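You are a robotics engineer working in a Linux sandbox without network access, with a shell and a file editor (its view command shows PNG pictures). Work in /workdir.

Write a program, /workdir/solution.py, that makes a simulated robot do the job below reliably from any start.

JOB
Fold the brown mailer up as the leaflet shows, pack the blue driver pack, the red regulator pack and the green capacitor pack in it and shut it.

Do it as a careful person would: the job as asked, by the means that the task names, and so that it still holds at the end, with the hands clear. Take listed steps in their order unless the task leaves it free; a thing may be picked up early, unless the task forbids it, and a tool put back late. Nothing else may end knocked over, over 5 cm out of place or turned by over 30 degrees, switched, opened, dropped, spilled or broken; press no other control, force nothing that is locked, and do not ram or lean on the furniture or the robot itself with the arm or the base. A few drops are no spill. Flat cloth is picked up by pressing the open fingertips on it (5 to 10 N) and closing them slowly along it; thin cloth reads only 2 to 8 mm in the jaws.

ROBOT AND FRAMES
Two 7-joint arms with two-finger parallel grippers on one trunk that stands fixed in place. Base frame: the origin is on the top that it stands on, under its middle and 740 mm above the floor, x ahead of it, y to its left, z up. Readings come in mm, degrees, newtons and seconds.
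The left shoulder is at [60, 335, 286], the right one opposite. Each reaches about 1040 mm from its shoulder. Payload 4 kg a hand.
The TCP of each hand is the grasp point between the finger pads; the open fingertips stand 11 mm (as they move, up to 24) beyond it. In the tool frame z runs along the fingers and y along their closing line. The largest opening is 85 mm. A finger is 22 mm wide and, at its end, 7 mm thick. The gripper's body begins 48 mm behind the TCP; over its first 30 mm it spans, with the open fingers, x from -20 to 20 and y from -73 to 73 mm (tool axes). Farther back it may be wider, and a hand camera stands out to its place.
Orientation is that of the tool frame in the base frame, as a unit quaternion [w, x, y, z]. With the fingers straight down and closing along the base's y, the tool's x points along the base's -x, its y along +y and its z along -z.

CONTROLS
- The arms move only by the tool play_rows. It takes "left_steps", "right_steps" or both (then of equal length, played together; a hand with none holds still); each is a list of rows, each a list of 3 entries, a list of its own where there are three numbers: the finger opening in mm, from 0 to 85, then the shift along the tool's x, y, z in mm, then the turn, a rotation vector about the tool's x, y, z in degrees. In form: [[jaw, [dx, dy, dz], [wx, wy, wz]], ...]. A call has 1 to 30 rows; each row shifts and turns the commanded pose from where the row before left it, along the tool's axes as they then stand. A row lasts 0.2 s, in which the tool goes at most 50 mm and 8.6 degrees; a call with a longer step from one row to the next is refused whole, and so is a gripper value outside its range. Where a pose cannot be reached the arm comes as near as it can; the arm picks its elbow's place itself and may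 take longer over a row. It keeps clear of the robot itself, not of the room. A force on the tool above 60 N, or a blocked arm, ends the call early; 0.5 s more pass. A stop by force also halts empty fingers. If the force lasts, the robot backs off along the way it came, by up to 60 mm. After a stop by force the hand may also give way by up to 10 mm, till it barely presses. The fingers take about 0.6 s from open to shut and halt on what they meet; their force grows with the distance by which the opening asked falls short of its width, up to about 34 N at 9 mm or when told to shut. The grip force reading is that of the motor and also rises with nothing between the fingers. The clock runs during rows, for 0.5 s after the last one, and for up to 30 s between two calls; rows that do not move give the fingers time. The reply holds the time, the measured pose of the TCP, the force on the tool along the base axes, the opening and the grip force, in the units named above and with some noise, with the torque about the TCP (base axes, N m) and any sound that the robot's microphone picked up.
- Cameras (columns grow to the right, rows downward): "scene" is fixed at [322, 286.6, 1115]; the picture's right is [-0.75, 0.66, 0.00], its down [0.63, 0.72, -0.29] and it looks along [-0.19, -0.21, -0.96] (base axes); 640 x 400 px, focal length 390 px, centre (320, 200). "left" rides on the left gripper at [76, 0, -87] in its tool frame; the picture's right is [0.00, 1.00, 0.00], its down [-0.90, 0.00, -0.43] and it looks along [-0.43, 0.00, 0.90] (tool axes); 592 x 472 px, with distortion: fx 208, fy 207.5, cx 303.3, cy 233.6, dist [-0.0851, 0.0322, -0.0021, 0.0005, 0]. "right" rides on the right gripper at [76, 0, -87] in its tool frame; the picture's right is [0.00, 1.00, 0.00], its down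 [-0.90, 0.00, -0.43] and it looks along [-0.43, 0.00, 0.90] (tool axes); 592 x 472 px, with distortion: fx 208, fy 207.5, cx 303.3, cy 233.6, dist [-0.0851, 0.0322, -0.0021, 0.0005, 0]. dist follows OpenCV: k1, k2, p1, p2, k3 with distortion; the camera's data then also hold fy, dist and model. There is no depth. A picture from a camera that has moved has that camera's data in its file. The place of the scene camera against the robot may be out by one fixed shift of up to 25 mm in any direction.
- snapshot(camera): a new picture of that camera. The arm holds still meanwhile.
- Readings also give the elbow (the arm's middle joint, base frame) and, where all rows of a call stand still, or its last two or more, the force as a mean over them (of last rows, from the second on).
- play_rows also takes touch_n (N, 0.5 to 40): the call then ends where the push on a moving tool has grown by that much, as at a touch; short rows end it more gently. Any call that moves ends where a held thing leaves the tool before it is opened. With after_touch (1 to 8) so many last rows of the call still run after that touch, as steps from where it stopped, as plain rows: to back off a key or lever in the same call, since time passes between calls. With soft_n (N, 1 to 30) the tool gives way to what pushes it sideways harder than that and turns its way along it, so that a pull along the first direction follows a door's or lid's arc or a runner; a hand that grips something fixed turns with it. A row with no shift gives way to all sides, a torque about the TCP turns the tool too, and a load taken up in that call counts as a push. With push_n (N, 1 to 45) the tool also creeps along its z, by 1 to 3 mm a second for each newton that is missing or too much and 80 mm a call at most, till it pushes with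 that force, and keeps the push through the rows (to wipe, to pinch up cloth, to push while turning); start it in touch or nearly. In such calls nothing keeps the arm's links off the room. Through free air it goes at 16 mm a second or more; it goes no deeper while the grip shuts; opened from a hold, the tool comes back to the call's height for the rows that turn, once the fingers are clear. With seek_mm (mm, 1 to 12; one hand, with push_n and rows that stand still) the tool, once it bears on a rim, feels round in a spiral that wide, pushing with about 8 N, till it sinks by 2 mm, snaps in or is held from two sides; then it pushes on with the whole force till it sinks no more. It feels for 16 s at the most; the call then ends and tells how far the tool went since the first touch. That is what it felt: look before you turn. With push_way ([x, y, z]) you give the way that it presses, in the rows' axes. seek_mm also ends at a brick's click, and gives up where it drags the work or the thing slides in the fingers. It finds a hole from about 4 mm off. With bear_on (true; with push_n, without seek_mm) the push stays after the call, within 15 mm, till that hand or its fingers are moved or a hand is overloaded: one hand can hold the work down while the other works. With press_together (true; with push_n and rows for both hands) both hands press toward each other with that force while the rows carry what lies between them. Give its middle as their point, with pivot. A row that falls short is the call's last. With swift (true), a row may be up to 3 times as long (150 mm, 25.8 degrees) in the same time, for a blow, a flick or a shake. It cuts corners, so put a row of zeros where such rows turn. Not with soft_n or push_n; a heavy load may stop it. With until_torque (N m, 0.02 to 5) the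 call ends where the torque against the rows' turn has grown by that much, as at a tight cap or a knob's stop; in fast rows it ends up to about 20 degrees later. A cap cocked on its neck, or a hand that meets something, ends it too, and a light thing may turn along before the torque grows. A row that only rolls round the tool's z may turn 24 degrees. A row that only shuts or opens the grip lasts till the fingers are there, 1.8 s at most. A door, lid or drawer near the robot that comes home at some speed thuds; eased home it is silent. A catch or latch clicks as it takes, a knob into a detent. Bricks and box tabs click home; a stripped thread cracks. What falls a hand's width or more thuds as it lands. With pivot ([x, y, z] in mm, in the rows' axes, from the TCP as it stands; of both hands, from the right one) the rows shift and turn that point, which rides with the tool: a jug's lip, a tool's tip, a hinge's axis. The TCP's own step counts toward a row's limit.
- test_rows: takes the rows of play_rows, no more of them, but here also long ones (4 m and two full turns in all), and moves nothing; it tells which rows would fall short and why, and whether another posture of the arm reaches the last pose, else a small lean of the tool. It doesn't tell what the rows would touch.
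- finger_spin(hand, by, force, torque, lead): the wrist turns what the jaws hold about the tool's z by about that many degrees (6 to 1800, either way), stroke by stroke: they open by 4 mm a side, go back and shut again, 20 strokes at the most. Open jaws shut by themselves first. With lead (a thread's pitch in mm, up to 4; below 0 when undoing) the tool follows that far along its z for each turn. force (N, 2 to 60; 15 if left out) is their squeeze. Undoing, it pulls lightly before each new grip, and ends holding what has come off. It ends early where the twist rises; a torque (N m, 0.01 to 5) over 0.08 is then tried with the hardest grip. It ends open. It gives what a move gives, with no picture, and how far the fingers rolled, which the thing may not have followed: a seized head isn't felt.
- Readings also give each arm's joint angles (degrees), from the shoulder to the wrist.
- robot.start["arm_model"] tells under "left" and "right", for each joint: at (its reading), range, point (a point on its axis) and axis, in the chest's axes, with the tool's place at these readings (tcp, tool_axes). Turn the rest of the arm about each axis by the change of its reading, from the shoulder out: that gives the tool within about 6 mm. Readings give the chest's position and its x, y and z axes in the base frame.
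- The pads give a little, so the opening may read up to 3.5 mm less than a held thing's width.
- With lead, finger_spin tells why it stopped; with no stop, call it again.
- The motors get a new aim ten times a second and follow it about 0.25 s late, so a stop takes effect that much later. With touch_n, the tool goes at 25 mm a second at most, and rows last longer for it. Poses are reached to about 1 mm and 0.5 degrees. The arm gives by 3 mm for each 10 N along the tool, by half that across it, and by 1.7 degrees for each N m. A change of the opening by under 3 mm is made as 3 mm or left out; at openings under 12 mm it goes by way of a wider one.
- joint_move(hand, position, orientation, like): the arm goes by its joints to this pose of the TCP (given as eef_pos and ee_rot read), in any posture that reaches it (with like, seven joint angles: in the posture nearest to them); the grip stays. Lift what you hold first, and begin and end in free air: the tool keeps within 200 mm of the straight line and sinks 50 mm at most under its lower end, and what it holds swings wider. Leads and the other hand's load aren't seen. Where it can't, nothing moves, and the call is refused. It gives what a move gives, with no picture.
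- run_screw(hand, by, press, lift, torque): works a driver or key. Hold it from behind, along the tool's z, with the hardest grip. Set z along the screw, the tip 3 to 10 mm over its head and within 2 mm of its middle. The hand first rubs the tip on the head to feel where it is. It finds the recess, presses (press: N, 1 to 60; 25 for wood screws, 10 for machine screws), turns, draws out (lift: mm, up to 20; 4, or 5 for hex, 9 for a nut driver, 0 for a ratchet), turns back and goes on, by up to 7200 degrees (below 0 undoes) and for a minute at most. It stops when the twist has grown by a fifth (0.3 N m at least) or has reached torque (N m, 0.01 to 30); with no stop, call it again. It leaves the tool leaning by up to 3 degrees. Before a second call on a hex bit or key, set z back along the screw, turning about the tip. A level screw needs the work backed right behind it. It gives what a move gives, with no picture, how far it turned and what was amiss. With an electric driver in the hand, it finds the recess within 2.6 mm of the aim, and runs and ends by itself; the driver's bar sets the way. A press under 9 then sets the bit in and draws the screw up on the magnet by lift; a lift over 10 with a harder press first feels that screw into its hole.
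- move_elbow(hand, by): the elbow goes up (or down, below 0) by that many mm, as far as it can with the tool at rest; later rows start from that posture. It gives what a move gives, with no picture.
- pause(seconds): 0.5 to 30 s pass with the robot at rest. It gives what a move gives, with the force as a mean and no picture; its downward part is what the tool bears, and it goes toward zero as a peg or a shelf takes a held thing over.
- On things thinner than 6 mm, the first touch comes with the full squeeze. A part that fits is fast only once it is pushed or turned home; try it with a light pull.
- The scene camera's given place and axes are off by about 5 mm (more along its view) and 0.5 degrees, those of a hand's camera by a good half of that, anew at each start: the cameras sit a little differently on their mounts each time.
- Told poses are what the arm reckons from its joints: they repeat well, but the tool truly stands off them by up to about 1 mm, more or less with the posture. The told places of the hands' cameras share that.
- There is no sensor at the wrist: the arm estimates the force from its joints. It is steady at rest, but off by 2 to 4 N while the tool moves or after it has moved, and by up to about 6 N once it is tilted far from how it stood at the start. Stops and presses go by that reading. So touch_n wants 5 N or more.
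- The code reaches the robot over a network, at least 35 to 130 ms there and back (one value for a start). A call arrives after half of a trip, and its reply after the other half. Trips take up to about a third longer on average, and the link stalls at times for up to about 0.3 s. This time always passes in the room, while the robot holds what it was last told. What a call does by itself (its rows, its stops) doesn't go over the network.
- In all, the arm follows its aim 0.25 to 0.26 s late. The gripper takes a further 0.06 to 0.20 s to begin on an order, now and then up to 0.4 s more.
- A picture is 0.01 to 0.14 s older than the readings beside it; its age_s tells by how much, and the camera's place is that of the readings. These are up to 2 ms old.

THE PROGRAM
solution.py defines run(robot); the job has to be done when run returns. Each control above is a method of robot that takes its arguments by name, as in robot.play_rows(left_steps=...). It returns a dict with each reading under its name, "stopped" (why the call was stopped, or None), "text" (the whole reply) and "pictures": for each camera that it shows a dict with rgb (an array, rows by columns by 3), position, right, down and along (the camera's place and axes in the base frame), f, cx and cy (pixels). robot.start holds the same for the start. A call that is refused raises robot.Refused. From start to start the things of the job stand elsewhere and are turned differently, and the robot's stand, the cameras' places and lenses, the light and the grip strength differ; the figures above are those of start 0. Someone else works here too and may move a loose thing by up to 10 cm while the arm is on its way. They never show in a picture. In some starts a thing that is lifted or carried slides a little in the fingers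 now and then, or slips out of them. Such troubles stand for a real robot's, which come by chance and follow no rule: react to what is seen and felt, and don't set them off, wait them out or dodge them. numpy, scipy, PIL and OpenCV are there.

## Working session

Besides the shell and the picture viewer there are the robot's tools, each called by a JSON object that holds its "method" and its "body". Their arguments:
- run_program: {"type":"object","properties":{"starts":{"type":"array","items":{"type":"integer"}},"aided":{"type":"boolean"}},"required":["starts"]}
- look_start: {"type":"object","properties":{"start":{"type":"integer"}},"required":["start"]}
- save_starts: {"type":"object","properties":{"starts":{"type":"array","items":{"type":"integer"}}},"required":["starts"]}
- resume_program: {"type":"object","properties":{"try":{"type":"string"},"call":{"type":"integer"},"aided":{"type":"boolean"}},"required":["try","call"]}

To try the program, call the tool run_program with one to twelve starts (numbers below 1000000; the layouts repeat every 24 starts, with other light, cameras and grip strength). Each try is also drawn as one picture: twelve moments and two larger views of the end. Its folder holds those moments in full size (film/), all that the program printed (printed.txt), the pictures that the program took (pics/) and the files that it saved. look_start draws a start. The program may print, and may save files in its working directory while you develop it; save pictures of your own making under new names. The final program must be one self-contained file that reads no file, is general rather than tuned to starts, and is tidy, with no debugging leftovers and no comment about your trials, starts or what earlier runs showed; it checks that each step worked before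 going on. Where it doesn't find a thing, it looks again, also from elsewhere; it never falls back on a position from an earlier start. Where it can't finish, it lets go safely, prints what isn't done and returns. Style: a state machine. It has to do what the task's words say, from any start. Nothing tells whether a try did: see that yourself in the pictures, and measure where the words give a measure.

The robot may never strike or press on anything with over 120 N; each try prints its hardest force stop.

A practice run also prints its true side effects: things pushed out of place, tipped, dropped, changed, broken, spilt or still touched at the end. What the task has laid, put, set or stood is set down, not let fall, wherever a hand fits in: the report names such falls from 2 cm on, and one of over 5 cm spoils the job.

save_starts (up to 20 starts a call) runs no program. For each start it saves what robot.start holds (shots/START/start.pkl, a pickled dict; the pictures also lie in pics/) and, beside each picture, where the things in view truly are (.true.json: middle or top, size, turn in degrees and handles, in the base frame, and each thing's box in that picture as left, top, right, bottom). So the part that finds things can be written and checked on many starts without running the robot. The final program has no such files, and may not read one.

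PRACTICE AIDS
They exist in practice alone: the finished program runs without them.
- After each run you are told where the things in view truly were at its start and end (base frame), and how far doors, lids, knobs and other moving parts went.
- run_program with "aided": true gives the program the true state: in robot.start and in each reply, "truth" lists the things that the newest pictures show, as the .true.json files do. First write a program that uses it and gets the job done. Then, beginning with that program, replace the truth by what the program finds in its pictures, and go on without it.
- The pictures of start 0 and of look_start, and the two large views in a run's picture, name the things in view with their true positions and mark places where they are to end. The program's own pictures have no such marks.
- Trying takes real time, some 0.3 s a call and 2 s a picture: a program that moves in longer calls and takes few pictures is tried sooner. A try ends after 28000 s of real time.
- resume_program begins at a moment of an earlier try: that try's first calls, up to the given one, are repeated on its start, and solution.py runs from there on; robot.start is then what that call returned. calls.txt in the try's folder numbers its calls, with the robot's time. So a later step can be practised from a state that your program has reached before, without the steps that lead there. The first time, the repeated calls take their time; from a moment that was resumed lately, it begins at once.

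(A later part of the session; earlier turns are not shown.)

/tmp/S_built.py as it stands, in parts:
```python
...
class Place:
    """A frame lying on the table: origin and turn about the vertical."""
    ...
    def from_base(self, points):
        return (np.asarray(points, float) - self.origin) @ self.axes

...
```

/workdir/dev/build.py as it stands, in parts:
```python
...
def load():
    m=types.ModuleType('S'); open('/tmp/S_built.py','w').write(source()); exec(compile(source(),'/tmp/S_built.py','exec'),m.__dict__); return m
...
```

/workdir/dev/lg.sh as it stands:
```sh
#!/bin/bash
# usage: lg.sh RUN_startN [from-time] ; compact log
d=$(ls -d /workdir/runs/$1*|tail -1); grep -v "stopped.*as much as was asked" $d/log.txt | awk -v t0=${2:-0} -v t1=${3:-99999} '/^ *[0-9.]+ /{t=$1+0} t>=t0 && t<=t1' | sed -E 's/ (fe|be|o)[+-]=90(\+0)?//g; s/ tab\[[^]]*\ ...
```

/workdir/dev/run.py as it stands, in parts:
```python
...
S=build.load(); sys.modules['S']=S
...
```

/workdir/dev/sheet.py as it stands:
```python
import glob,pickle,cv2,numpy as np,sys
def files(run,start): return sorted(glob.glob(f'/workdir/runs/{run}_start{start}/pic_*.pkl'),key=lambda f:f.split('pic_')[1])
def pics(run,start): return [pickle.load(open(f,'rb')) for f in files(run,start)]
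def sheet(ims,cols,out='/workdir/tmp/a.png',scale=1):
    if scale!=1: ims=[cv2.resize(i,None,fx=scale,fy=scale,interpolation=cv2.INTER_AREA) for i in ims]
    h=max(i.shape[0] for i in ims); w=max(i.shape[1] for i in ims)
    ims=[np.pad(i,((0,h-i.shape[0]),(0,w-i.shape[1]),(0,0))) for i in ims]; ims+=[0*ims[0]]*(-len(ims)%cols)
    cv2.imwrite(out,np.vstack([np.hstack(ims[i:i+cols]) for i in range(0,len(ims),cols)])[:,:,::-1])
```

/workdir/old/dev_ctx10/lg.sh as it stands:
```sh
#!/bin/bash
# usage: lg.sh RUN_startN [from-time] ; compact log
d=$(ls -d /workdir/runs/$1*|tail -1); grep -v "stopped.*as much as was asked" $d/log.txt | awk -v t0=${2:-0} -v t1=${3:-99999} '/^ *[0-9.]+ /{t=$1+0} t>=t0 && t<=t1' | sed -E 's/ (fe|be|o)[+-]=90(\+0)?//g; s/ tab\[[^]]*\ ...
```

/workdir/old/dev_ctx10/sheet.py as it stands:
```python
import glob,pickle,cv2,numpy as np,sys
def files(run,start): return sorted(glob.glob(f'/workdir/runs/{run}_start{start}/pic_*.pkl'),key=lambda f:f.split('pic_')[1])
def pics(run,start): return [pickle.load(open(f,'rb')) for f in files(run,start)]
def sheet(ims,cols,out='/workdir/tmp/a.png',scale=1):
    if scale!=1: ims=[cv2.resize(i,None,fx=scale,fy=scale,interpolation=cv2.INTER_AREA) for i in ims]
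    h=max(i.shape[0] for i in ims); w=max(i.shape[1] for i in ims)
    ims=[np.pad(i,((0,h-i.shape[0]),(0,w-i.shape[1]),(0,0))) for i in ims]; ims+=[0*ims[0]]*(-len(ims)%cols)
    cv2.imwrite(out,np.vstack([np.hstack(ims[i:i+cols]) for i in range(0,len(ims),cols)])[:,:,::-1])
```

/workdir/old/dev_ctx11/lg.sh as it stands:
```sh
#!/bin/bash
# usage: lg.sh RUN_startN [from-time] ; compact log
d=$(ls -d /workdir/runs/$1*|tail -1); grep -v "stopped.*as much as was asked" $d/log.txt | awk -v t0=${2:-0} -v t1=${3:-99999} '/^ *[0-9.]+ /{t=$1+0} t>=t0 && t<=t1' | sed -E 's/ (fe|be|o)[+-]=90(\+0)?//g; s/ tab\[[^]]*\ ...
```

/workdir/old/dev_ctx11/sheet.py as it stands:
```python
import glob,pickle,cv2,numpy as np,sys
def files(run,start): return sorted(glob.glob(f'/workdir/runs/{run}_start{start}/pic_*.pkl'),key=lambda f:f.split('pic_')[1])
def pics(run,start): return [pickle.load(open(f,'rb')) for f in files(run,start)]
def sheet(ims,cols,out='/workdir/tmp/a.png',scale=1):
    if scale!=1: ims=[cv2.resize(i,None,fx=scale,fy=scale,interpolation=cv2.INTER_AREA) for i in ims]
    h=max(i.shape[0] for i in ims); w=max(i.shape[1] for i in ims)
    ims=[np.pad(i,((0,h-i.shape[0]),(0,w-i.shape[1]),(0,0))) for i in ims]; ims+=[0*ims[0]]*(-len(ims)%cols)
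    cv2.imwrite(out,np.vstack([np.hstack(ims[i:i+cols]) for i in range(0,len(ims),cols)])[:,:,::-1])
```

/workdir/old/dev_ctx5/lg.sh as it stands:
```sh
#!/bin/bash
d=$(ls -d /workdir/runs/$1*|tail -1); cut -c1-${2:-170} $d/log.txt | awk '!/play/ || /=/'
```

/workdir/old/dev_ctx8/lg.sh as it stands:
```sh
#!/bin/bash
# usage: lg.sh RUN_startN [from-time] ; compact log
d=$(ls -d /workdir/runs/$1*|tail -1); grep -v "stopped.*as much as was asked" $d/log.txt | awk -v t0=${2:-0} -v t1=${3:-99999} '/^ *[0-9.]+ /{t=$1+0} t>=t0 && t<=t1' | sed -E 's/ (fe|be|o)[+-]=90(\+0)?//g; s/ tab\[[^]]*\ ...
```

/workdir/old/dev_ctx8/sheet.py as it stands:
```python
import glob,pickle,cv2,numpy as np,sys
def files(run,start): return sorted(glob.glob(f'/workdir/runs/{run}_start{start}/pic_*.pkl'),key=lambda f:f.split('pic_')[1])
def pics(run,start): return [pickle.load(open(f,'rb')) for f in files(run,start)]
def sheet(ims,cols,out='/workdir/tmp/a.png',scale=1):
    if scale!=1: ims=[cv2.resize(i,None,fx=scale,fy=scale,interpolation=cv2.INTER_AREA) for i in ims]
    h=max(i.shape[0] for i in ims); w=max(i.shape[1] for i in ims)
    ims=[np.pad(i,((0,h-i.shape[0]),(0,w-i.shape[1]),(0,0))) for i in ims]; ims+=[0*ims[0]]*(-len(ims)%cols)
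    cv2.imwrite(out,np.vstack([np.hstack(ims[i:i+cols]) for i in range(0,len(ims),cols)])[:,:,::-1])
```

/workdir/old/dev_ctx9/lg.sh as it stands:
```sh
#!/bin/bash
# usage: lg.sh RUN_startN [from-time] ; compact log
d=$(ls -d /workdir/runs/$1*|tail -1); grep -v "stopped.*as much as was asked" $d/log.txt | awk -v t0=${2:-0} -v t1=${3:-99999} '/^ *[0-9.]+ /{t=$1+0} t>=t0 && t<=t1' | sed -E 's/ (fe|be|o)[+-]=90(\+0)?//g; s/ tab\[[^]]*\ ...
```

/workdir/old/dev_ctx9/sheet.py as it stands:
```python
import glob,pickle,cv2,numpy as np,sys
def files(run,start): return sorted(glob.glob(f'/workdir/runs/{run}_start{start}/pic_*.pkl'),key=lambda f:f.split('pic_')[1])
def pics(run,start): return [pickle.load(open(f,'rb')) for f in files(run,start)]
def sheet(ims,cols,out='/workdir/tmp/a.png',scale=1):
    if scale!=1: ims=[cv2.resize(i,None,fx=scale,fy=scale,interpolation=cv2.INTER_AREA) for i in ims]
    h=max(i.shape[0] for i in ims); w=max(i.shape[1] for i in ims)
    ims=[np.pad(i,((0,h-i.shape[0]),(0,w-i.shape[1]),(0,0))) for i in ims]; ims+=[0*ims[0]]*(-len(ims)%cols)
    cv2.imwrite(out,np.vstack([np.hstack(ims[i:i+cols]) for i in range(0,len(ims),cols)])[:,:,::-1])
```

```bash
cd /workdir; cat dev/h_job.py
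```

```text
# ---------------------------------------------------------------- the robot at the table

STATIONS = ((340, 400), (290, 110))
SURVEY_HEIGHT, EYE_HEIGHT = 470.0, 440.0
CAMERA_PLACE = vec(76, 0, -87)


class Bench:
    """What the robot believes about the things on the table, and the moves that all steps share."""

    def __init__(self, robot):
        self.arms = {hand: Arm(hand, robot.start) for hand in HANDS}
        self.hands, self.aimed_at = Hands(robot, self.arms), {}
        self.cameras = {hand: Camera() for hand in HANDS}
        self.room = self.place = self.holding = self.fetching = self.just_found = None
        self.angles, self.outcomes = dict.fromkeys(PANELS, 0.0), [{}]
        self.loose, self.packed, self.latched, self.visits = {}, set(), set(), Counter()

    def balls(self, hand, path):
        at, axes = sampled(path)
        slack, joints, elbow, wrist = self.arms[hand].follow(at[None], axes[None])
        return slack[0], joints[0], self.arms[hand].balls(at, axes, elbow[0], wrist[0])

    def present_balls(self, hand):
        pose, arm = self.hands.pose(hand), self.arms[hand]
        return arm.balls(pose.at, pose.axes, self.hands.elbow(hand), pose.at - arm.tool * pose.axes[:, 2])

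    def rise(self, hand):
        if self.hands.aim[hand].at[2] < CLEAR_HEIGHT - 10:
            stopped = self.hands.play({hand: way_up(self.hands.aim[hand])})
            if stopped and self.hands.pose(hand).at[2] < 190:
                raise Trouble(stopped)

    def nearest(self, hand, poses):
        """Of these poses, the one within easy reach that the joints get to soonest."""
        at, axes = np.array([[p.at] for p in poses]), np.array([[p.axes] for p in poses])
        slack, joints, _, _ = self.arms[hand].follow(at, axes)
        strain = 20 * np.maximum(EASY_SLACK - slack, 0) + 5 * np.abs(joints[:, 0, 2])
        best = np.argmin(np.abs(joints[:, 0] - self.hands.joints(hand)).max(1) + strain)
        return poses[best], joints[best, 0]

    def stand_aside(self, hand):
        spot = vec(400, 430 * SIDE[hand], CLEAR_HEIGHT + 40)
        self.rise(hand)
        if np.linalg.norm(self.hands.pose(hand).at - spot) > 20:
            poses = [Pose(spot, upright((cos(a), sin(a))), 0) for a in range(0, 360, 30)]
            self.hands.joint_move(hand, *self.nearest(hand, poses))

    def make_way(self, hand, path):
        """Sends the other hand aside if it is idle and near this hand's way."""
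        other = OTHER[hand]
        if other not in (self.holding or {}):
            _, _, balls = self.balls(hand, [self.hands.aim[hand].raised(CLEAR_HEIGHT), *path])
            if (gap(balls, ARM_BALLS, self.present_balls(other), ARM_BALLS).min() < 100
                    or SIDE[other] * (self.hands.pose(other).at[1] - path[0].at[1]) < 100):
                self.stand_aside(other)

    def travel(self, hand, pose, joints):
        """Through the free air over the table; by way of the place aside if the robot finds no direct way."""
        self.rise(hand)
        self.make_way(hand, [pose])
        try:
            self.hands.joint_move(hand, pose, joints)
        except Trouble:
            for idle in set(HANDS) - set(self.holding or {}):
                self.stand_aside(idle)
            self.hands.joint_move(hand, pose, joints)

    def hover(self, hand, path):
        """Takes the hand over the beginning of a path, in the posture that suits all of it. If the robot
        finds none, later plans keep off this path."""
        path = from_above(path)
        poses = [Pose(at, axes, 0) for at, axes in zip(*sampled(path))]
        self.make_way(hand, path)
        self.aimed_at[hand] = min(poses, key=lambda pose: pose.at[2])
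        self.arms[hand].refused.append(self.aimed_at[hand])
        for joints in postures(self.balls(hand, path)[1][0]):
            self.travel(hand, path[0], joints)
            if self.hands.joints_allow(hand, poses):
                self.arms[hand].refused.pop()
                return
        raise Trouble(f"the joints of the {hand} arm do not allow the move")

    # -- looking

    def view(self, hand):
        """A view with the fingers out of the way, unless they have a load."""
        if not self.hands.laden and self.hands.aim[hand].jaw < 85:
            self.hands.go(hand, [self.hands.aim[hand].moved(jaw=85, rows=3)])
        return self.glance(hand)

    def glance(self, hand):
        picture, other = self.hands.look(hand), OTHER[hand]
        arms = {arm: np.column_stack([self.present_balls(arm), ARM_BALLS]) for arm in HANDS}
        return View(picture, self.cameras[hand], np.vstack([
            POST_BALLS, arms[hand][:8], gripper_balls(self.hands.pose(hand), self.hands.laden),
            arms[other], gripper_balls(self.hands.pose(other), False)]))

    def look_around(self, hand, x, y):
        """Four views from one station, with the hand rolled by a quarter turn between them."""
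        spot = vec(x, y, SURVEY_HEIGHT)
        out = bearing(*(spot - self.arms[hand].shoulder)[1::-1])
        poses = [Pose(spot, upright((cos(out + a), sin(out + a))), 85) for a in (-135, -45, 45, 135)]
        first, joints = self.nearest(hand, [poses[0], poses[-1]])
        self.travel(hand, first, joints)
        views = [self.view(hand)]
        for pose in poses[1:] if first is poses[0] else poses[-2::-1]:
            self.hands.go(hand, [pose], swing=23)
            views.append(self.view(hand))
        return views

    def look_everywhere(self, attempt):
        """Views of the whole table, from other stations at each attempt."""
        ahead, aside = ((0, 0), (60, -50), (-40, 30))[attempt % 3]
        for hand in HANDS:
            self.rise(hand)
        return [view for x, y in STATIONS for hand in HANDS
                for view in self.look_around(hand, x + ahead, (y + aside) * SIDE[hand])]

    def outlooks(self, hand, eye, point):
        """The poses within reach that have the hand's camera at `eye`, leaning toward the point."""
        out = (eye - point) * (1, 1, 0) + 0.1 * EX
        tilt = lean(out, min(bearing(np.linalg.norm(out), EYE_HEIGHT), 24))
        poses = [Pose(eye - axes @ CAMERA_PLACE, axes, 85)
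                 for axes in (tilt @ upright((cos(a), sin(a))) for a in range(0, 360, 30))]
        return [pose for pose in poses if pose.at[0] > 165
                and Reach(self.arms[hand], self.room, [pose, pose], Sites([0, 0, 0])).slack[0] >= LEAST_SLACK]

    def look_at(self, point, ahead):
        """Views of a point from so far ahead of it, one by each hand that can get to its own side of it;
        failing that, one by the nearer hand from wherever it can."""
        x, y = np.clip(point[0] + ahead, 200, 470), np.clip(point[1], self.room.ends[0] + 150, self.room.ends[1] - 150)
        goals = {hand: [pose for pose in self.outlooks(hand, vec(x, y + 150 * SIDE[hand], EYE_HEIGHT), point)
                        if SIDE[hand] * (pose.at[1] - y) > 105] for hand in HANDS}
        if not any(goals.values()):
            hand = "left" if y > 0 else "right"
            goals = {hand: self.outlooks(hand, vec(320, np.clip(y, -500, 500), EYE_HEIGHT), point)}
        goals = {hand: self.nearest(hand, poses) for hand, poses in goals.items() if poses}
        for hand in sorted(goals, key=lambda hand: SIDE[hand] * (self.hands.pose(hand).at[1] - y)):
            self.travel(hand, *goals[hand])
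        return [self.view(hand) for hand in goals] or self.look_everywhere(0)

    def figure(self, angles=()):
        return Figure(MAILER, self.place, {**self.angles, **dict(angles)})

    def expect(self, hope, *others):
        """Notes the creases that the coming step should bend, and how else it might end."""
        self.outcomes = [hope, {name: self.angles[name] for name in hope}, *others]

    def mailer_in(self, views, reach):
        """The mailer as these views show it, sought within `reach` of where it was; None if they do not."""
        figure = unfolded(self.figure(), views, self.outcomes)
        if not figure.borne_out(views, 0.8):
            found = [located(self.figure(outcome), views, spots(self.place.origin, reach, 15), range(0, 360, 6))
                     for outcome in self.outcomes]
            place = max(found, key=lambda trial: trial.score(views)).place
            moved = unfolded(Figure(MAILER, place, self.angles), views, self.outcomes)
            figure = max(figure, moved, key=lambda trial: trial.score(views))
        return figure if figure.borne_out(views, 0.72) else None

    def inspect(self):
        """Finds the mailer and the angles of its creases; whatever is not as hoped gets a second look."""
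        views = self.look_at(self.place.origin, 40)
        figure = self.mailer_in(views, 150)
        if figure is None or any(abs(figure.angles[name] - angle) > 12 for name, angle in self.outcomes[0].items()):
            views += self.look_at((figure or self).place.origin, 180 if self.place.x < 340 else -140)
            figure = self.mailer_in(views, 150)
        if figure is None:
            views = self.look_everywhere(self.visits["recover"])
            figure = self.mailer_in(views, 600)
        if figure is None:
            raise Trouble("the mailer is not to be seen")
        self.place, self.angles, self.outcomes = figure.place, squared(figure.angles), [{}]
        for name in self.loose:
            self.see_pack(name, views, 130, 0.75)
        return views

    def confirm(self, hand):
        """Looks whether the mailer still lies where the step was planned for, and takes up small shifts."""
        views = [self.view(hand)]
        figure = fitted(self.figure(), views, dict.fromkeys(loose_creases(self.angles), 2.0), place_doubt=4.0)
        share, count = figure.support(views)
        if count > 30:
            if share < 0.55 or not figure.place.near(self.place, 15, 6):
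                raise Trouble("the mailer is not where it was")
            self.place = figure.place

    def see_pack(self, name, views, reach, share=0.6):
        """Seeks a loose pack where it was and then within `reach` of there, and says whether it was found."""
        known = self.loose.get(name, Place(250, 0, 0))
        figure = fitted(pack_figure(name, known), views, {}, reaches=(4, 3, 2), place_doubt=2.0)
        if name not in self.loose or not figure.borne_out(views, 0.8):
            figure = located(figure, views, spots(known.origin, reach, 10), range(0, 180, 12))
            if not (figure.borne_out(views, share) and figure.colourful(views)):
                return False
        self.loose[name] = Place(figure.place.x, figure.place.y, known.yaw + wrap(2 * (figure.place.yaw - known.yaw)) / 2)
        return True

    def see_packed(self, name, views):
        """Counts a pack as packed if enough of its colour shows inside the mailer, and says whether it does."""
        length, width, height = PACKS[name]
        inside = self.place.to_base(list(product(range(-80, 81, 4), range(-48, 49, 4), [BERTHS[name][3] + height])))
        colour = "pale green" if name == "green" else name
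        if 16 * np.nansum(seen_as(colour, views, inside), 1).max() > 0.2 * length * width:
            del self.loose[name]
            self.packed.add(name)
        return name in self.packed

    def stance_of(self, name, views, reach):
        """How a pack most likely stands, within `reach` of where it was, and its figure then."""
        known = self.loose[name]
        figures = {stance: located(pack_figure(name, known, stance), views, spots(known.origin, reach, 10), range(0, 180, 12))
                   for stance in STANCES}
        return max(figures.items(), key=lambda found: found[1].score(views, 2.0))

    def find_pack(self, name):
        """Looks for a pack that got away: where it was last, in the mailer, and then all over the table."""
        self.just_found = name
        views = self.look_at(self.loose[name].origin, 60)
        if (self.stance_of(name, views, 200)[0] == "flat" and self.see_pack(name, views, 200)
                or self.latched and self.see_packed(name, self.look_at(self.place.origin, 130))):
            return
        views = self.look_everywhere(self.visits["recover"])
        stance, figure = self.stance_of(name, views, 1500)
        if stance != "flat" and figure.borne_out(views, 0.75) and figure.colourful(views):
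            self.loose[name] = figure.place
            self.lay_flat(figure)
            views = self.look_at(figure.place.origin, 60)
        if not self.see_pack(name, views, 1500):
            raise Trouble(f"the {name} pack is not to be seen")

    # -- holding the mailer

    def follow(self, hand, path, step=15.0, swing=8.0):
        """Plays a path that is given in the mailer's frame; the way to its beginning is through free air."""
        path = self.place.poses(path)
        self.approach(hand, path[0])
        self.hands.go(hand, path, step, swing)

    def approach(self, hand, pose):
        aim = self.hands.aim[hand]
        if np.linalg.norm(pose.at - aim.at) > 60:
            self.hands.go(hand, [pose.raised(min(200, aim.at[2])), pose])

    def withdraw(self, hand, jaw, distance=75):
        """Opens the fingers, draws them back and rises; straight up if the way back is barred."""
        opened = self.hands.aim[hand].moved(jaw=jaw, rows=4 if jaw else 1)
        away = [opened.back(distance), *way_up(opened.back(distance))]
        self.make_way(hand, away)
        if self.hands.play({hand: [opened, *away]}):
            self.rise(hand)

    def let_go(self):
        for hand, path in (self.holding or {}).items():
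            if self.hands.aim[hand].at[2] < CLEAR_HEIGHT - 10:
                self.withdraw(hand, path[0].jaw)
        self.holding = None

    def back_off(self):
        """Takes both hands out of the work, the one that holds the mailer last."""
        if self.hands.laden:
            self.put_back()
        for hand in HANDS:
            aim = self.hands.aim[hand]
            if hand not in (self.holding or {}) and aim.at[2] < CLEAR_HEIGHT - 10:
                jaw = aim.jaw if self.hands.width(hand) < aim.jaw + 1 else min(self.hands.width(hand) + 25, 85)
                self.withdraw(hand, jaw, 0 if self.fetching else 75)
        self.let_go()

    def take_hold(self, grip):
        """Holds the mailer as `grip` says (a path for each hand in it), unless that is so already."""
        if same_grip(grip, self.holding):
            return
        self.let_go()
        for hand, path in grip.items():
            self.hover(hand, self.place.poses(path))
            self.confirm(hand)
            self.holding = {**(self.holding or {}), hand: path}
            self.follow(hand, path, 12)
            if path[-1].jaw < path[0].jaw and not 1.0 < self.hands.width(hand) < 9.0:
                raise Trouble("the fingers did not get the card")
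        self.holding = grip

    def bear_down(self, hand, force):
        """Presses on along the fingers till the hand bears on the mailer with about this force."""
        deeper = np.clip(0.45 * (force - self.hands.force(hand)[2]), 0, 10)
        self.hands.go(hand, [self.hands.aim[hand].back(-deeper, rows=3)])

    def check_bearing(self, hand):
        if self.hands.force(hand)[2] < 10:
            raise Trouble("the holding hand does not bear on the mailer")

    def drag(self, grip, places):
        self.take_hold(grip)
        slides = {hand: [place.poses([path[-1].moved()])[0] for place in places] for hand, path in grip.items()}
        hand, path = next(iter(grip.items()))
        self.make_way(hand, slides[hand])
        stopped = self.hands.play(slides)
        pose = self.hands.pose(hand)
        spin = pose.axes @ path[-1].axes.T
        yaw = np.degrees(np.arctan2(spin[1, 0], spin[0, 0]))
        self.place = Place(*(pose.at - turn(EZ, yaw) @ path[-1].at)[:2], yaw) if stopped else places[-1]
        if stopped:
            raise Trouble(stopped)

    def plan(self, ways, shapes=({},)):
        planner = Planner(self.arms, self.room, self.place, self.angles, self.loose)
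        return planner.plan(ways, shapes, planner.grips(self.packed))

    def prepare(self, ways, shapes=({},)):
        """Clears the way, slides the mailer to where the step can be done, takes hold of it, and brings
        the working hand over it. Returns the way chosen and that hand."""
        for _ in range(5):
            plan = self.plan(ways, shapes)
            if plan is None:
                for arm in self.arms.values():
                    arm.refused.clear()
                raise Trouble("no place was found where the arms can do this")
            if not plan.blocking:
                break
            self.set_aside(plan.blocking[0], [place.origin for _, places in plan.drags for place in places])
        else:
            raise Trouble("packs keep lying in the way")
        for grip, places in plan.drags:
            self.drag(grip, places)
        if plan.way.holds:
            self.take_hold({OTHER[plan.worker]: plan.way.holds[0]})
            self.expect(plan.way.held)
            self.angles.update(plan.way.held)
            self.hover(plan.worker, self.place.poses(plan.way.work))
            self.confirm(plan.worker)
        else:
            self.let_go()
        return plan.way, plan.worker

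    # -- packs

    def able(self, hand, path, sites):
        return Reach(self.arms[hand], self.room, from_above(path), sites).slack

    def takes(self, choices, leeway=0.0):
        """Those of the grasps that a hand can reach."""
        site = Sites.at(self.loose[choices[0].name])
        reaches = [(grasp, hand, Reach(self.arms[hand], self.room, from_above(grasp.take), site, leeway))
                   for grasp in choices for hand in HANDS]
        return [Take(grasp, hand, reach) for grasp, hand, reach in reaches if reach.slack[0] >= LEAST_SLACK]

    def unhindered(self, takes):
        """Those of the takes that keep clear of the mailer, which is slid away first if there are none."""
        for _ in range(2):
            card = self.place.to_base(mailer_points(self.angles))
            clear = [take for take in takes if card[:, 2].max() < 9 or take.room_left(card[card[:, 2] > 8]) > 8]
            if clear or not takes:
                return clear
            plan = self.plan([Way([[Pose(vec(0, 0, CLEAR_HEIGHT), upright(EX), 0)]], take=take) for take in takes[:6]])
            for grip, places in plan.drags if plan else []:
                self.drag(grip, places)
            self.let_go()
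        return []

    def check_load(self):
        hand, grasp = self.fetching
        if abs(self.hands.width(hand) + 1.5 - grasp.width) > 6.5:
            raise Trouble(f"the fingers do not have the {grasp.name} pack")

    def check_place(self, hand, name):
        """Looks whether a pack still lies where the hand is going for it, and takes up small shifts."""
        planned, must_show, self.just_found = self.loose[name], name != self.just_found, None
        if not self.see_pack(name, [self.view(hand)], 130) and must_show or not self.loose[name].near(planned, 25, 20):
            raise Trouble(f"the {name} pack is not where it was")

    def check_between(self, hand, name):
        """From this close a pack shows poorly, so it has to be plainly elsewhere to count as moved."""
        views, planned = [self.view(hand)], self.loose[name]
        there = fitted(pack_figure(name, planned), views, {}, reaches=(4, 3, 2), place_doubt=2.0)
        best = located(there, views, spots(planned.origin, 70, 10), range(0, 180, 12))
        if best.score(views, 2.0) > there.score(views, 2.0) + 10 and not best.place.near(planned, 12, 360):
            raise Trouble(f"the {name} pack is not between the fingers")

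    def pick(self, hand, grasp):
        """Comes down round a pack by feel, with a look before that and another before the fingers shut."""
        name, self.fetching = grasp.name, (hand, grasp)
        above, around, shut = grasp.take
        self.hover(hand, self.loose[name].poses(grasp.take))
        self.approach(hand, self.loose[name].poses([above.moved((0, 0, 40))])[0])
        self.check_place(hand, name)
        place = self.loose[name]
        self.hands.go(hand, place.poses([above, around.moved((0, 0, 27))]), 25)
        if self.hands.play({hand: place.poses([around])}, 3, touch_n=6):
            raise Trouble(f"a finger came down on the {name} pack")
        self.check_between(hand, name)
        self.hands.go(hand, place.poses([shut]))
        self.check_load()
        self.hands.laden = True

    def lay_flat(self, figure):
        """Leans a standing pack over till it lies down, by the hand and toward the side that has most room."""
        card = self.place.to_base(mailer_points(self.angles))
        place, best = figure.place, (LEAST_SLACK, None, None)
        for hand, path in product(HANDS, tipping_paths(figure.points[:, 2].max())):
            reach = Reach(self.arms[hand], self.room, from_above(path), Sites.at(place))
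            room = min(reach.slack[0], gap(reach.balls[0], ARM_BALLS, card, 0).min() + 10, EASY_SLACK)
            if room > best[0]:
                best = (room, hand, place.poses(path))
        _, hand, path = best
        if hand is None:
            raise Trouble("a standing pack cannot be laid flat")
        self.hover(hand, path)
        self.hands.go(hand, path, 20)
        self.rise(hand)

    def room_for(self, name, points):
        """How much room a pack would have at each of these points of the table."""
        card = self.place.to_base(mailer_points(self.angles))
        return np.min([self.room.inside(points) + 10, self.room.clutter_gap(points) - 20, post_gap(points) - 10,
                       cKDTree(card[:, :2]).query(points[:, :2])[0] - 20,
                       *[pack_gap(other, at, points) - 40 for other, at in self.loose.items() if other != name]], 0)

    def carry_path(self, hand, start, goal):
        """A low way over the table that keeps the hand and its load off the mailer and the robot."""
        card = self.place.to_base(mailer_points(self.angles))
        spin = Rotation.from_matrix(goal.axes @ start.axes.T).as_rotvec(degrees=True)[2]
        middle = (start.at + goal.at) / 2
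        vias = [middle, *self.place.to_base([(-150, -60, 0), (150, -60, 0)]), *[middle + shift * EX for shift in (80, 160)]]
        best = (np.inf, None)
        for rise, via, swing in product((0, 50), vias, (spin, spin - 360 * np.sign(spin))):
            corners = np.array([start.at, vec(*via[:2], middle[2]), goal.at]) + rise * EZ
            lengths = np.cumsum([0, *np.linalg.norm(np.diff(corners, axis=0), axis=1)]) + np.arange(3)
            path = [Pose([np.interp(share * lengths[-1], lengths, c) for c in corners.T], turn(EZ, share * swing) @ start.axes, 0)
                    for share in np.linspace(0, 1, int(lengths[-1] / 40 + abs(swing) / 20) + 2)]
            slack, joints, balls = self.balls(hand, [start, *path, goal])
            load = np.array([p.at + 20 * p.axes[:, 2] for p in path])
            free = min(gap(balls, ARM_BALLS, card, 0).min(), post_gap(balls[:, 8:], ARM_BALLS[8:], hand).min(), post_gap(load, 55).min(),
                       self.room.clutter_gap(balls, ARM_BALLS).min(), self.room.clutter_gap(load, 55).min())
            low = load[np.abs(self.place.from_base(load)[:, :2]).max(1) > 40]
            free = min(free, gap(low, vec(52), card[card[:, 2] > 80], 0) if len(low) and (card[:, 2] > 80).any() else 99)
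            overhang = np.maximum(30 - self.room.inside(load), 0).max()
            cost = lengths[-1] + abs(swing) + 3 * rise + 10 * overhang
            if slack >= LEAST_SLACK / 2 and free > 3 and joints[:, 1].min() > 8 and cost < best[0]:
                best = (cost, [*path, goal])
        return best[1]

    def carry(self, hand, path):
        """Lifts the pack in the hand and takes it over the beginning of `path`."""
        start = self.hands.aim[hand].raised(path[0].at[2])
        self.hands.go(hand, [start], 30)
        route = self.carry_path(hand, start, path[0])
        if route:
            self.make_way(hand, route + path[1:2])
        if route and self.hands.joints_allow(hand, route + path[1:2]):
            self.hands.go(hand, route, 30)
        else:
            self.hover(hand, path)
            self.approach(hand, path[0])

    def set_down(self, hand, path, highest=14.0):
        """Lowers the pack until it touches, which may be so much above the expected height, and lets go."""
        over, down, opened, away = path
        self.hands.go(hand, [over])
        stopped = self.hands.play({hand: [down.moved((0, 0, -2))]}, 5, touch_n=8)
        if self.hands.width(hand) < 8 or stopped and self.hands.pose(hand).at[2] - down.at[2] > highest:
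            raise Trouble("the pack did not get down to its place")
        self.hands.laden = False
        self.hands.go(hand, [self.hands.aim[hand].moved(jaw=max(opened.jaw, self.hands.width(hand) + 8), rows=5), away], 25)
        self.rise(hand)

    def put_back(self):
        """Returns the pack to where it was taken from; one that is gone is sought under the hand."""
        hand, grasp = self.fetching
        if self.hands.width(hand) > 8:
            path = grasp.put(self.loose[grasp.name], 0)
            self.carry(hand, path)
            self.set_down(hand, path, np.inf)
        else:
            self.hands.laden = False
            self.loose[grasp.name] = Place(*self.hands.pose(hand).at[:2], 0)

    def set_aside(self, name, busy=()):
        """Moves a loose pack to a spot away from the work, from which a hand can take it nearly upright."""
        self.let_go()
        place = self.loose[name]
        kinds = (self.unhindered(self.takes(kind, leeway)) for leeway in (0, 3, 5) for kind in grasp_kinds(name))
        takes = next(filter(None, kinds), [])
        rows = np.array(list(product(range(0, 500, 30), range(-600, 601, 30), range(0, 360, 30))), float)
        points = np.column_stack([rows[:, :2], np.full(len(rows), 11)])
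        busy = np.array([vec(250, 0, 0), self.place.origin, *busy])
        away = np.minimum(np.linalg.norm(points[:, None] - busy, axis=2).min(1), 470)
        cost = 0.15 * np.linalg.norm(points - place.origin, axis=1) + 0.1 * np.abs(wrap(rows[:, 2] - place.yaw)) - away
        keep = np.flatnonzero(self.room_for(name, points) > 60)
        keep = keep[np.argsort(cost[keep])[:1500]]
        sites, best = Sites(rows[keep]), (np.inf,)
        again = np.max([self.able(hand, [g.shut], sites) for g in grasps(name, (0, 20, -20)) for hand in HANDS], 0)
        for take in takes:
            slack = np.minimum(self.able(take.hand, [take.grasp.shut], sites), again)
            total = np.where(slack >= LEAST_SLACK + 2, cost[keep] + take.cost / 3, np.inf)
            if total.min() < best[0]:
                best = (total.min(), take.hand, take.grasp, Place(*sites.rows[total.argmin()]))
        if best[0] == np.inf:
            raise Trouble(f"the {name} pack cannot be moved")
        _, hand, grasp, spot = best
        path = grasp.put(spot, 0)
        self.pick(hand, grasp)
        self.carry(hand, path)
        self.set_down(hand, path)
        self.loose[name], self.fetching = spot, None
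```

```bash
cd /workdir; W=230 dev/lg.sh 071_start244 940 1110; echo; W=230 dev/lg.sh 055_start150 820 1000 | tail -20; ls runs/071_start244/*.pkl | tail -12
```

```text
950.1 == wings  |336,266,2 y119 t0| F=89 B=90 L=-22 T=66 t-=82 i-=98 w-=90 t+=90 i+=90 
   plan 1s: ('way 7 by right', [(['left'], '(336.5, 267.0, 246.5)')], [])
   inspect 2 views 1s (+0.0 +0.0 -0.4) sup0.95/273 t-=82+8 i-=97-7 w+=86+1
1010.6 == wings  |335,270,2 y-113 t0| F=89 B=90 L=-21 T=66 t-=82 i-=97 w-=90 t+=89 i+=90 w+=86
   plan 2s: ('way 0 by left', [(['left'], '(415.0, 250.0, 209.1)')], [])
   far elbow 1023 play_rows left [128. 626. 577.] sw 47
   far elbow 1027 play_rows left [180. 634. 551.] sw 45
   elbow 1028 left by 61 sw 45>26 [208. 556. 609.] tcp 0.2
1071.9    tuck True L[1 -30 114] F[-2 1 2] g39 R[107 -18 83] F[2 1 16] g67 |415,250,2 y-148 t0| B=91 L=59 T=130 w+=89
1081.0 play L[-1 -30 89] F[-1 -10 20] g43 R[107 -18 85] F[1 2 3] g65 |419,245,2 y-149 t0| F=88 B=87 L=92 T=103
   inspect 4 views 4s (-0.5 +0.1 +0.4) sup0.99/561 L=86-2 T=93-3 t-=82+8 i-=97-7
1104.9 == lid  |420,242,2 y-150 t0| F=89 B=90 L=86 T=93 t-=82 i-=97 w-=90 t+=89 i+=90 w+=89
!! The mailer is folded, packed and shut.
1104.9 == end done  |420,242,2 y-150 t0| F=89 B=90 L=86 T=93 t-=82 i-=97 w-=90 t+=89 i+=90 w+=89
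mem 578 MB cpu 46

877.1    tuck True L[104 -18 83] F[-1 -0 28] g69 R[1 -36 112] F[-0 -2 4] g41 |335,-27,2 y97 t0| L=63 T=121 w+=89
   inspect 2 views 2s (+0.7 +0.9 -0.1) sup0.99/322 L=88+2 T=92-7 t+=87+3
916.7 == lid  |334,-28,2 y97 t0| F=90 B=90 L=88 T=92 t-=89 i-=91 w-=89 t+=87 i+=93 w+=89
!! The mailer is folded, packed and shut.
916.7 == end done  |334,-28,2 y97 t0| F=90 B=90 L=88 T=92 t-=89 i-=91 w-=89 t+=87 i+=93 w+=89
mem 478 MB cpu 32
runs/071_start244/state_0353.4.pkl
runs/071_start244/state_0426.9.pkl
runs/071_start244/state_0500.4.pkl
runs/071_start244/state_0591.4.pkl
runs/071_start244/state_0667.1.pkl
runs/071_start244/state_0718.9.pkl
runs/071_start244/state_0777.0.pkl
runs/071_start244/state_0822.4.pkl
runs/071_start244/state_0891.6.pkl
runs/071_start244/state_0950.1.pkl
runs/071_start244/state_1010.6.pkl
runs/071_start244/state_1104.9.pkl
```

```bash
cd /workdir; cat tmp/v.py | head -30; ls runs/071_start244/pic_1*.pkl; sed -n 405,447p runs/071_start244/calls.txt | tr '\n' ';'; python3 tmp/v.py 071_start244 1041 1062 1072 1096 1098 1104.9
```

```text
import sys,pickle,glob; sys.path.insert(0,'/workdir/dev')
from sheet import *
import cv2
run=sys.argv[1]; ims=[]
for t in sys.argv[2:]:
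    if t.startswith('f'): ims.append(cv2.resize(cv2.imread(glob.glob(f'runs/{run}/film/{t[1:]}*')[0])[:,:,::-1],(592,472))); continue
    p=pickle.load(open(sorted(glob.glob(f'runs/{run}/pic_{t}*'))[0],'rb')); ims.append(p['pic']['rgb'])
sheet(ims,3 if len(ims)!=4 else 2,scale=0.8)
runs/071_start244/pic_1009.0_left.pkl
runs/071_start244/pic_1010.6_right.pkl
runs/071_start244/pic_1019.9_left.pkl
runs/071_start244/pic_1044.9_right.pkl
runs/071_start244/pic_1061.9_left.pkl
runs/071_start244/pic_1071.9_left.pkl
runs/071_start244/pic_1096.3_left.pkl
runs/071_start244/pic_1097.9_right.pkl
runs/071_start244/pic_1104.9_left.pkl
runs/071_start244/pic_1104.9_right.pkl
405 1005.9 s joint_move;406 1007.5 s joint_move;407 1009.0 s play_rows;408 1009.1 s snapshot;409 1010.6 s play_rows;410 1010.7 s snapshot;411 1019.9 s joint_move;412 1020.0 s test_rows;413 1020.0 s snapshot;414 1022.7 s play_rows;415 1026.7 s play_rows;416 1028.5 s move_elbow;417 1031.6 s play_rows;418 1034.8 s play_rows;419 1037.7 s joint_move;420 1044.9 s joint_move;421 1044.9 s test_rows;422 1045.0 s snapshot;423 1047.0 s play_rows;424 1049.9 s play_rows;425 1060.1 s joint_move;426 1060.2 s test_rows;427 1061.9 s play_rows;428 1062.0 s snapshot;429 1063.6 s play_rows;430 1067.2 s play_rows;431 1071.9 s play_rows;432 1072.0 s snapshot;433 1074.4 s play_rows;434 1081.0 s play_rows;435 1083.3 s play_rows;436 1084.9 s play_rows;437 1086.9 s joint_move;438 1090.1 s play_rows;439 1092.2 s joint_move;440 1096.3 s joint_move;441 1096.3 s snapshot;442 1097.9 s play_rows;443 1098.0 s snapshot;444 1102.4 s joint_move;445 1104.9 s joint_move;446 1104.9 s snapshot;447 1105.0 s snapshot;Traceback (most recent call last):
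  File "/workdir/tmp/v.py", line 7, in <module>
    p=pickle.load(open(sorted(glob.glob(f'runs/{run}/pic_{t}*'))[0],'rb')); ims.append(p['pic']['rgb'])
                       ~~~~~~~~~~~~~~~~~~~~~~~~~~~~~~~~~~~~~~~~~^^^
IndexError: list index out of range
```

```bash
cd /workdir; python3 tmp/v.py 071_start244 1044 1061 1071 1096 1097 1104.9_l
cat > tmp/lidinfo.py <<'E'
import sys,pickle,glob; sys.path.insert(0,'/workdir/dev')
from run import *
for run,ts in (('071_start244',('1019','1044','1061','1071','1096')),):
  for t in ts:
    p=pickle.load(open(sorted(glob.glob(f'runs/{run}/pic_{t}*'))[0],'rb')); m=p['truth']['brown mailer']
    print(t,p['camera'],'belief',np.round(p['belief'][0],1).tolist(),'truth',m['centre'],m['yaw'],m['tilt'],'fresh','brown mailer' in p['fresh'], {k:round(v) for k,v in p['belief'][1].items() if k in('lid','flap','back')})
    B=S.Place(m['centre'][0],m['centre'][1],m['yaw'])
    for h in S.HANDS: print('    ',h,B.from_base(p['reading'][h+'_eef_pos']),np.array(p['reading'][h+'_wrist_force'])@B.axes,p['reading'][h+'_grip_width'])
E
dev/py tmp/lidinfo.py
```

```text
1019 left belief [335.0, 270.0, 246.6] truth [335.0, 270.0, 2.0] -113.0 0 fresh True {'back': 89, 'lid': -19, 'flap': 65}
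     left [-75. -62. 330.] [-1.  2. -2.] 85.3
     right [171.  66. 340.] [-1. -0. -1.] 84.7
1044 right belief [415.0, 250.0, 209.1] truth [415.0, 250.0, 2.0] -151.0 0 fresh True {'back': 89, 'lid': -19, 'flap': 65}
     left [ -74. -164.  370.] [-1. -0. -0.] 31.9
     right [108.  -8. 330.] [ 2. -1.  0.] 84.7
1061 left belief [414.0, 249.8, 209.1] truth [416.0, 247.0, 2.0] -149.0 0 fresh True {'back': 89, 'lid': -19, 'flap': 65}
     left [  4.  97. 330.] [-3.  1. -3.] 85.3
     right [106. -17.  84.] [ 4.  3. 17.] 67.6
1071 left belief [417.2, 247.9, 210.8] truth [415.0, 250.0, 2.0] -148.0 0 fresh True {'back': 89, 'lid': -19, 'flap': 65}
     left [ -1. -27. 114.] [-1.  1.  2.] 39.1
     right [106. -17.  84.] [ 2.  1. 16.] 67.3
1096 left belief [417.2, 247.9, 210.8] truth [420.0, 242.0, 2.0] -150.0 0 fresh True {'back': 89, 'lid': -19, 'flap': 65}
     left [ -25. -134.  364.] [-3.  1. -1.] 84.7
     right [-34. 152. 351.] [ 3. -1. -0.] 64.7
```

View /workdir/tmp/a.png

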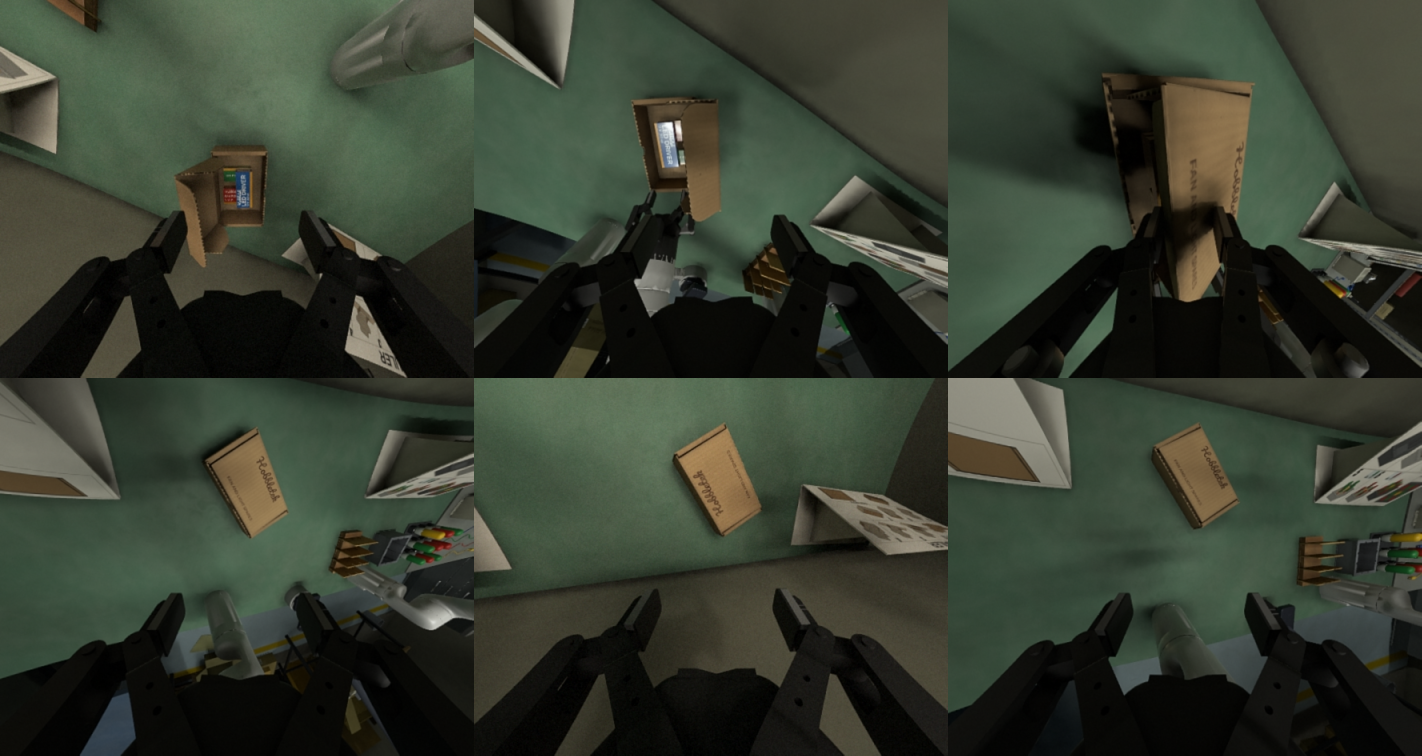

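```bash
cd /workdir; for d in runs/05[56]_* runs/063* runs/071*; do if grep -q "tuck True" $d/log.txt 2>/dev/null; then echo -n "${d##*/} "; grep -h -m1 "== lid" $d/log.txt | grep -o " \([BLT]\|w[+-]\)=-\?[0-9]*" | tr -d '\n'; echo -n "  hold "; grep -h -m1 "tuck True" $d/log.txt | grep -o "[LR]\[-\?1[01][0-9] [-0-9]* [0-9]*\] F\[[^]]*\]" ; fi; done
```

```text
055_start147  B=91 L=91 T=88 w-=89 w+=90  hold L[109 -10 82] F[4 6 27]
055_start150  B=90 L=88 T=92 w-=89 w+=89  hold L[104 -18 83] F[-1 -0 28]
055_start151  B=91 L=91 T=88 w-=92 w+=90  hold L[107 -11 83] F[3 2 32]
055_start166  B=90 L=83 T=96 w-=91 w+=90  hold L[111 -11 80] F[1 0 33]
056_start168  B=91 L=91 T=88 w-=90 w+=89  hold R[109 -6 83] F[-1 -2 30]
056_start170  B=91 L=91 T=88 w-=89 w+=90  hold L[109 -7 82] F[6 -2 16]
056_start172  B=91 L=91 T=88 w-=90 w+=89  hold R[107 -11 84] F[2 2 18]
056_start173  B=91 L=91 T=88 w-=90 w+=89  hold L[108 -9 82] F[3 -4 23]
056_start176  B=91 L=91 T=88 w-=90 w+=89  hold L[107 -9 82] F[2 2 32]
056_start177  B=91 L=91 T=88 w-=89 w+=91  hold R[-108 -8 84] F[-0 2 26]
056_start190  B=91 L=91 T=88 w-=90 w+=90  hold R[107 -7 84] F[2 -2 32]
063_start178  B=91 L=91 T=88 w-=91 w+=89  hold L[103 -22 83] F[2 1 31]
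063_start179  B=91 L=91 T=88 w-=90 w+=89  hold L[108 -7 82] F[-2 -1 30]
063_start180  B=91 L=91 T=88 w-=89 w+=89  hold L[109 -9 82] F[2 4 23]
063_start181  B=91 L=91 T=88 w-=90 w+=90  hold L[109 -9 81] F[1 3 25]
063_start182  B=91 L=91 T=88 w-=90 w+=89  hold R[-108 -8 83] F[-2 2 30]
063_start183  B=91 L=91 T=88 w-=89 w+=89  hold L[109 -10 82] F[2 2 20]
063_start185  B=91 L=91 T=88 w-=89 w+=89  hold L[110 -7 83] F[5 3 28]
071_start229  B=91 L=91 T=88 w-=90 w+=90  hold L[107 -9 82] F[-1 2 24]
071_start232  B=91 L=91 T=88 w-=89 w+=90  hold R[-106 -9 83] F[-2 3 33]
071_start234  B=91 L=91 T=88 w-=90 w+=90  hold R[-106 -7 84] F[-1 3 24]
071_start237  B=91 L=91 T=88 w-=90 w+=90  hold L[109 -7 82] F[-0 -2 29]
071_start240  B=91 L=91 T=88 w-=90 w+=91  hold L[-108 -7 81] F[-4 -4 29]
071_start241  B=91 L=91 T=89 w-=89 w+=92  hold L[107 -7 84] F[2 -2 17]
071_start242  B=91 L=91 T=88 w-=90 w+=90  hold L[106 -9 83] F[1 1 16]
071_start244  B=90 L=86 T=93 w-=90 w+=89  hold R[107 -18 83] F[2 1 16]
```

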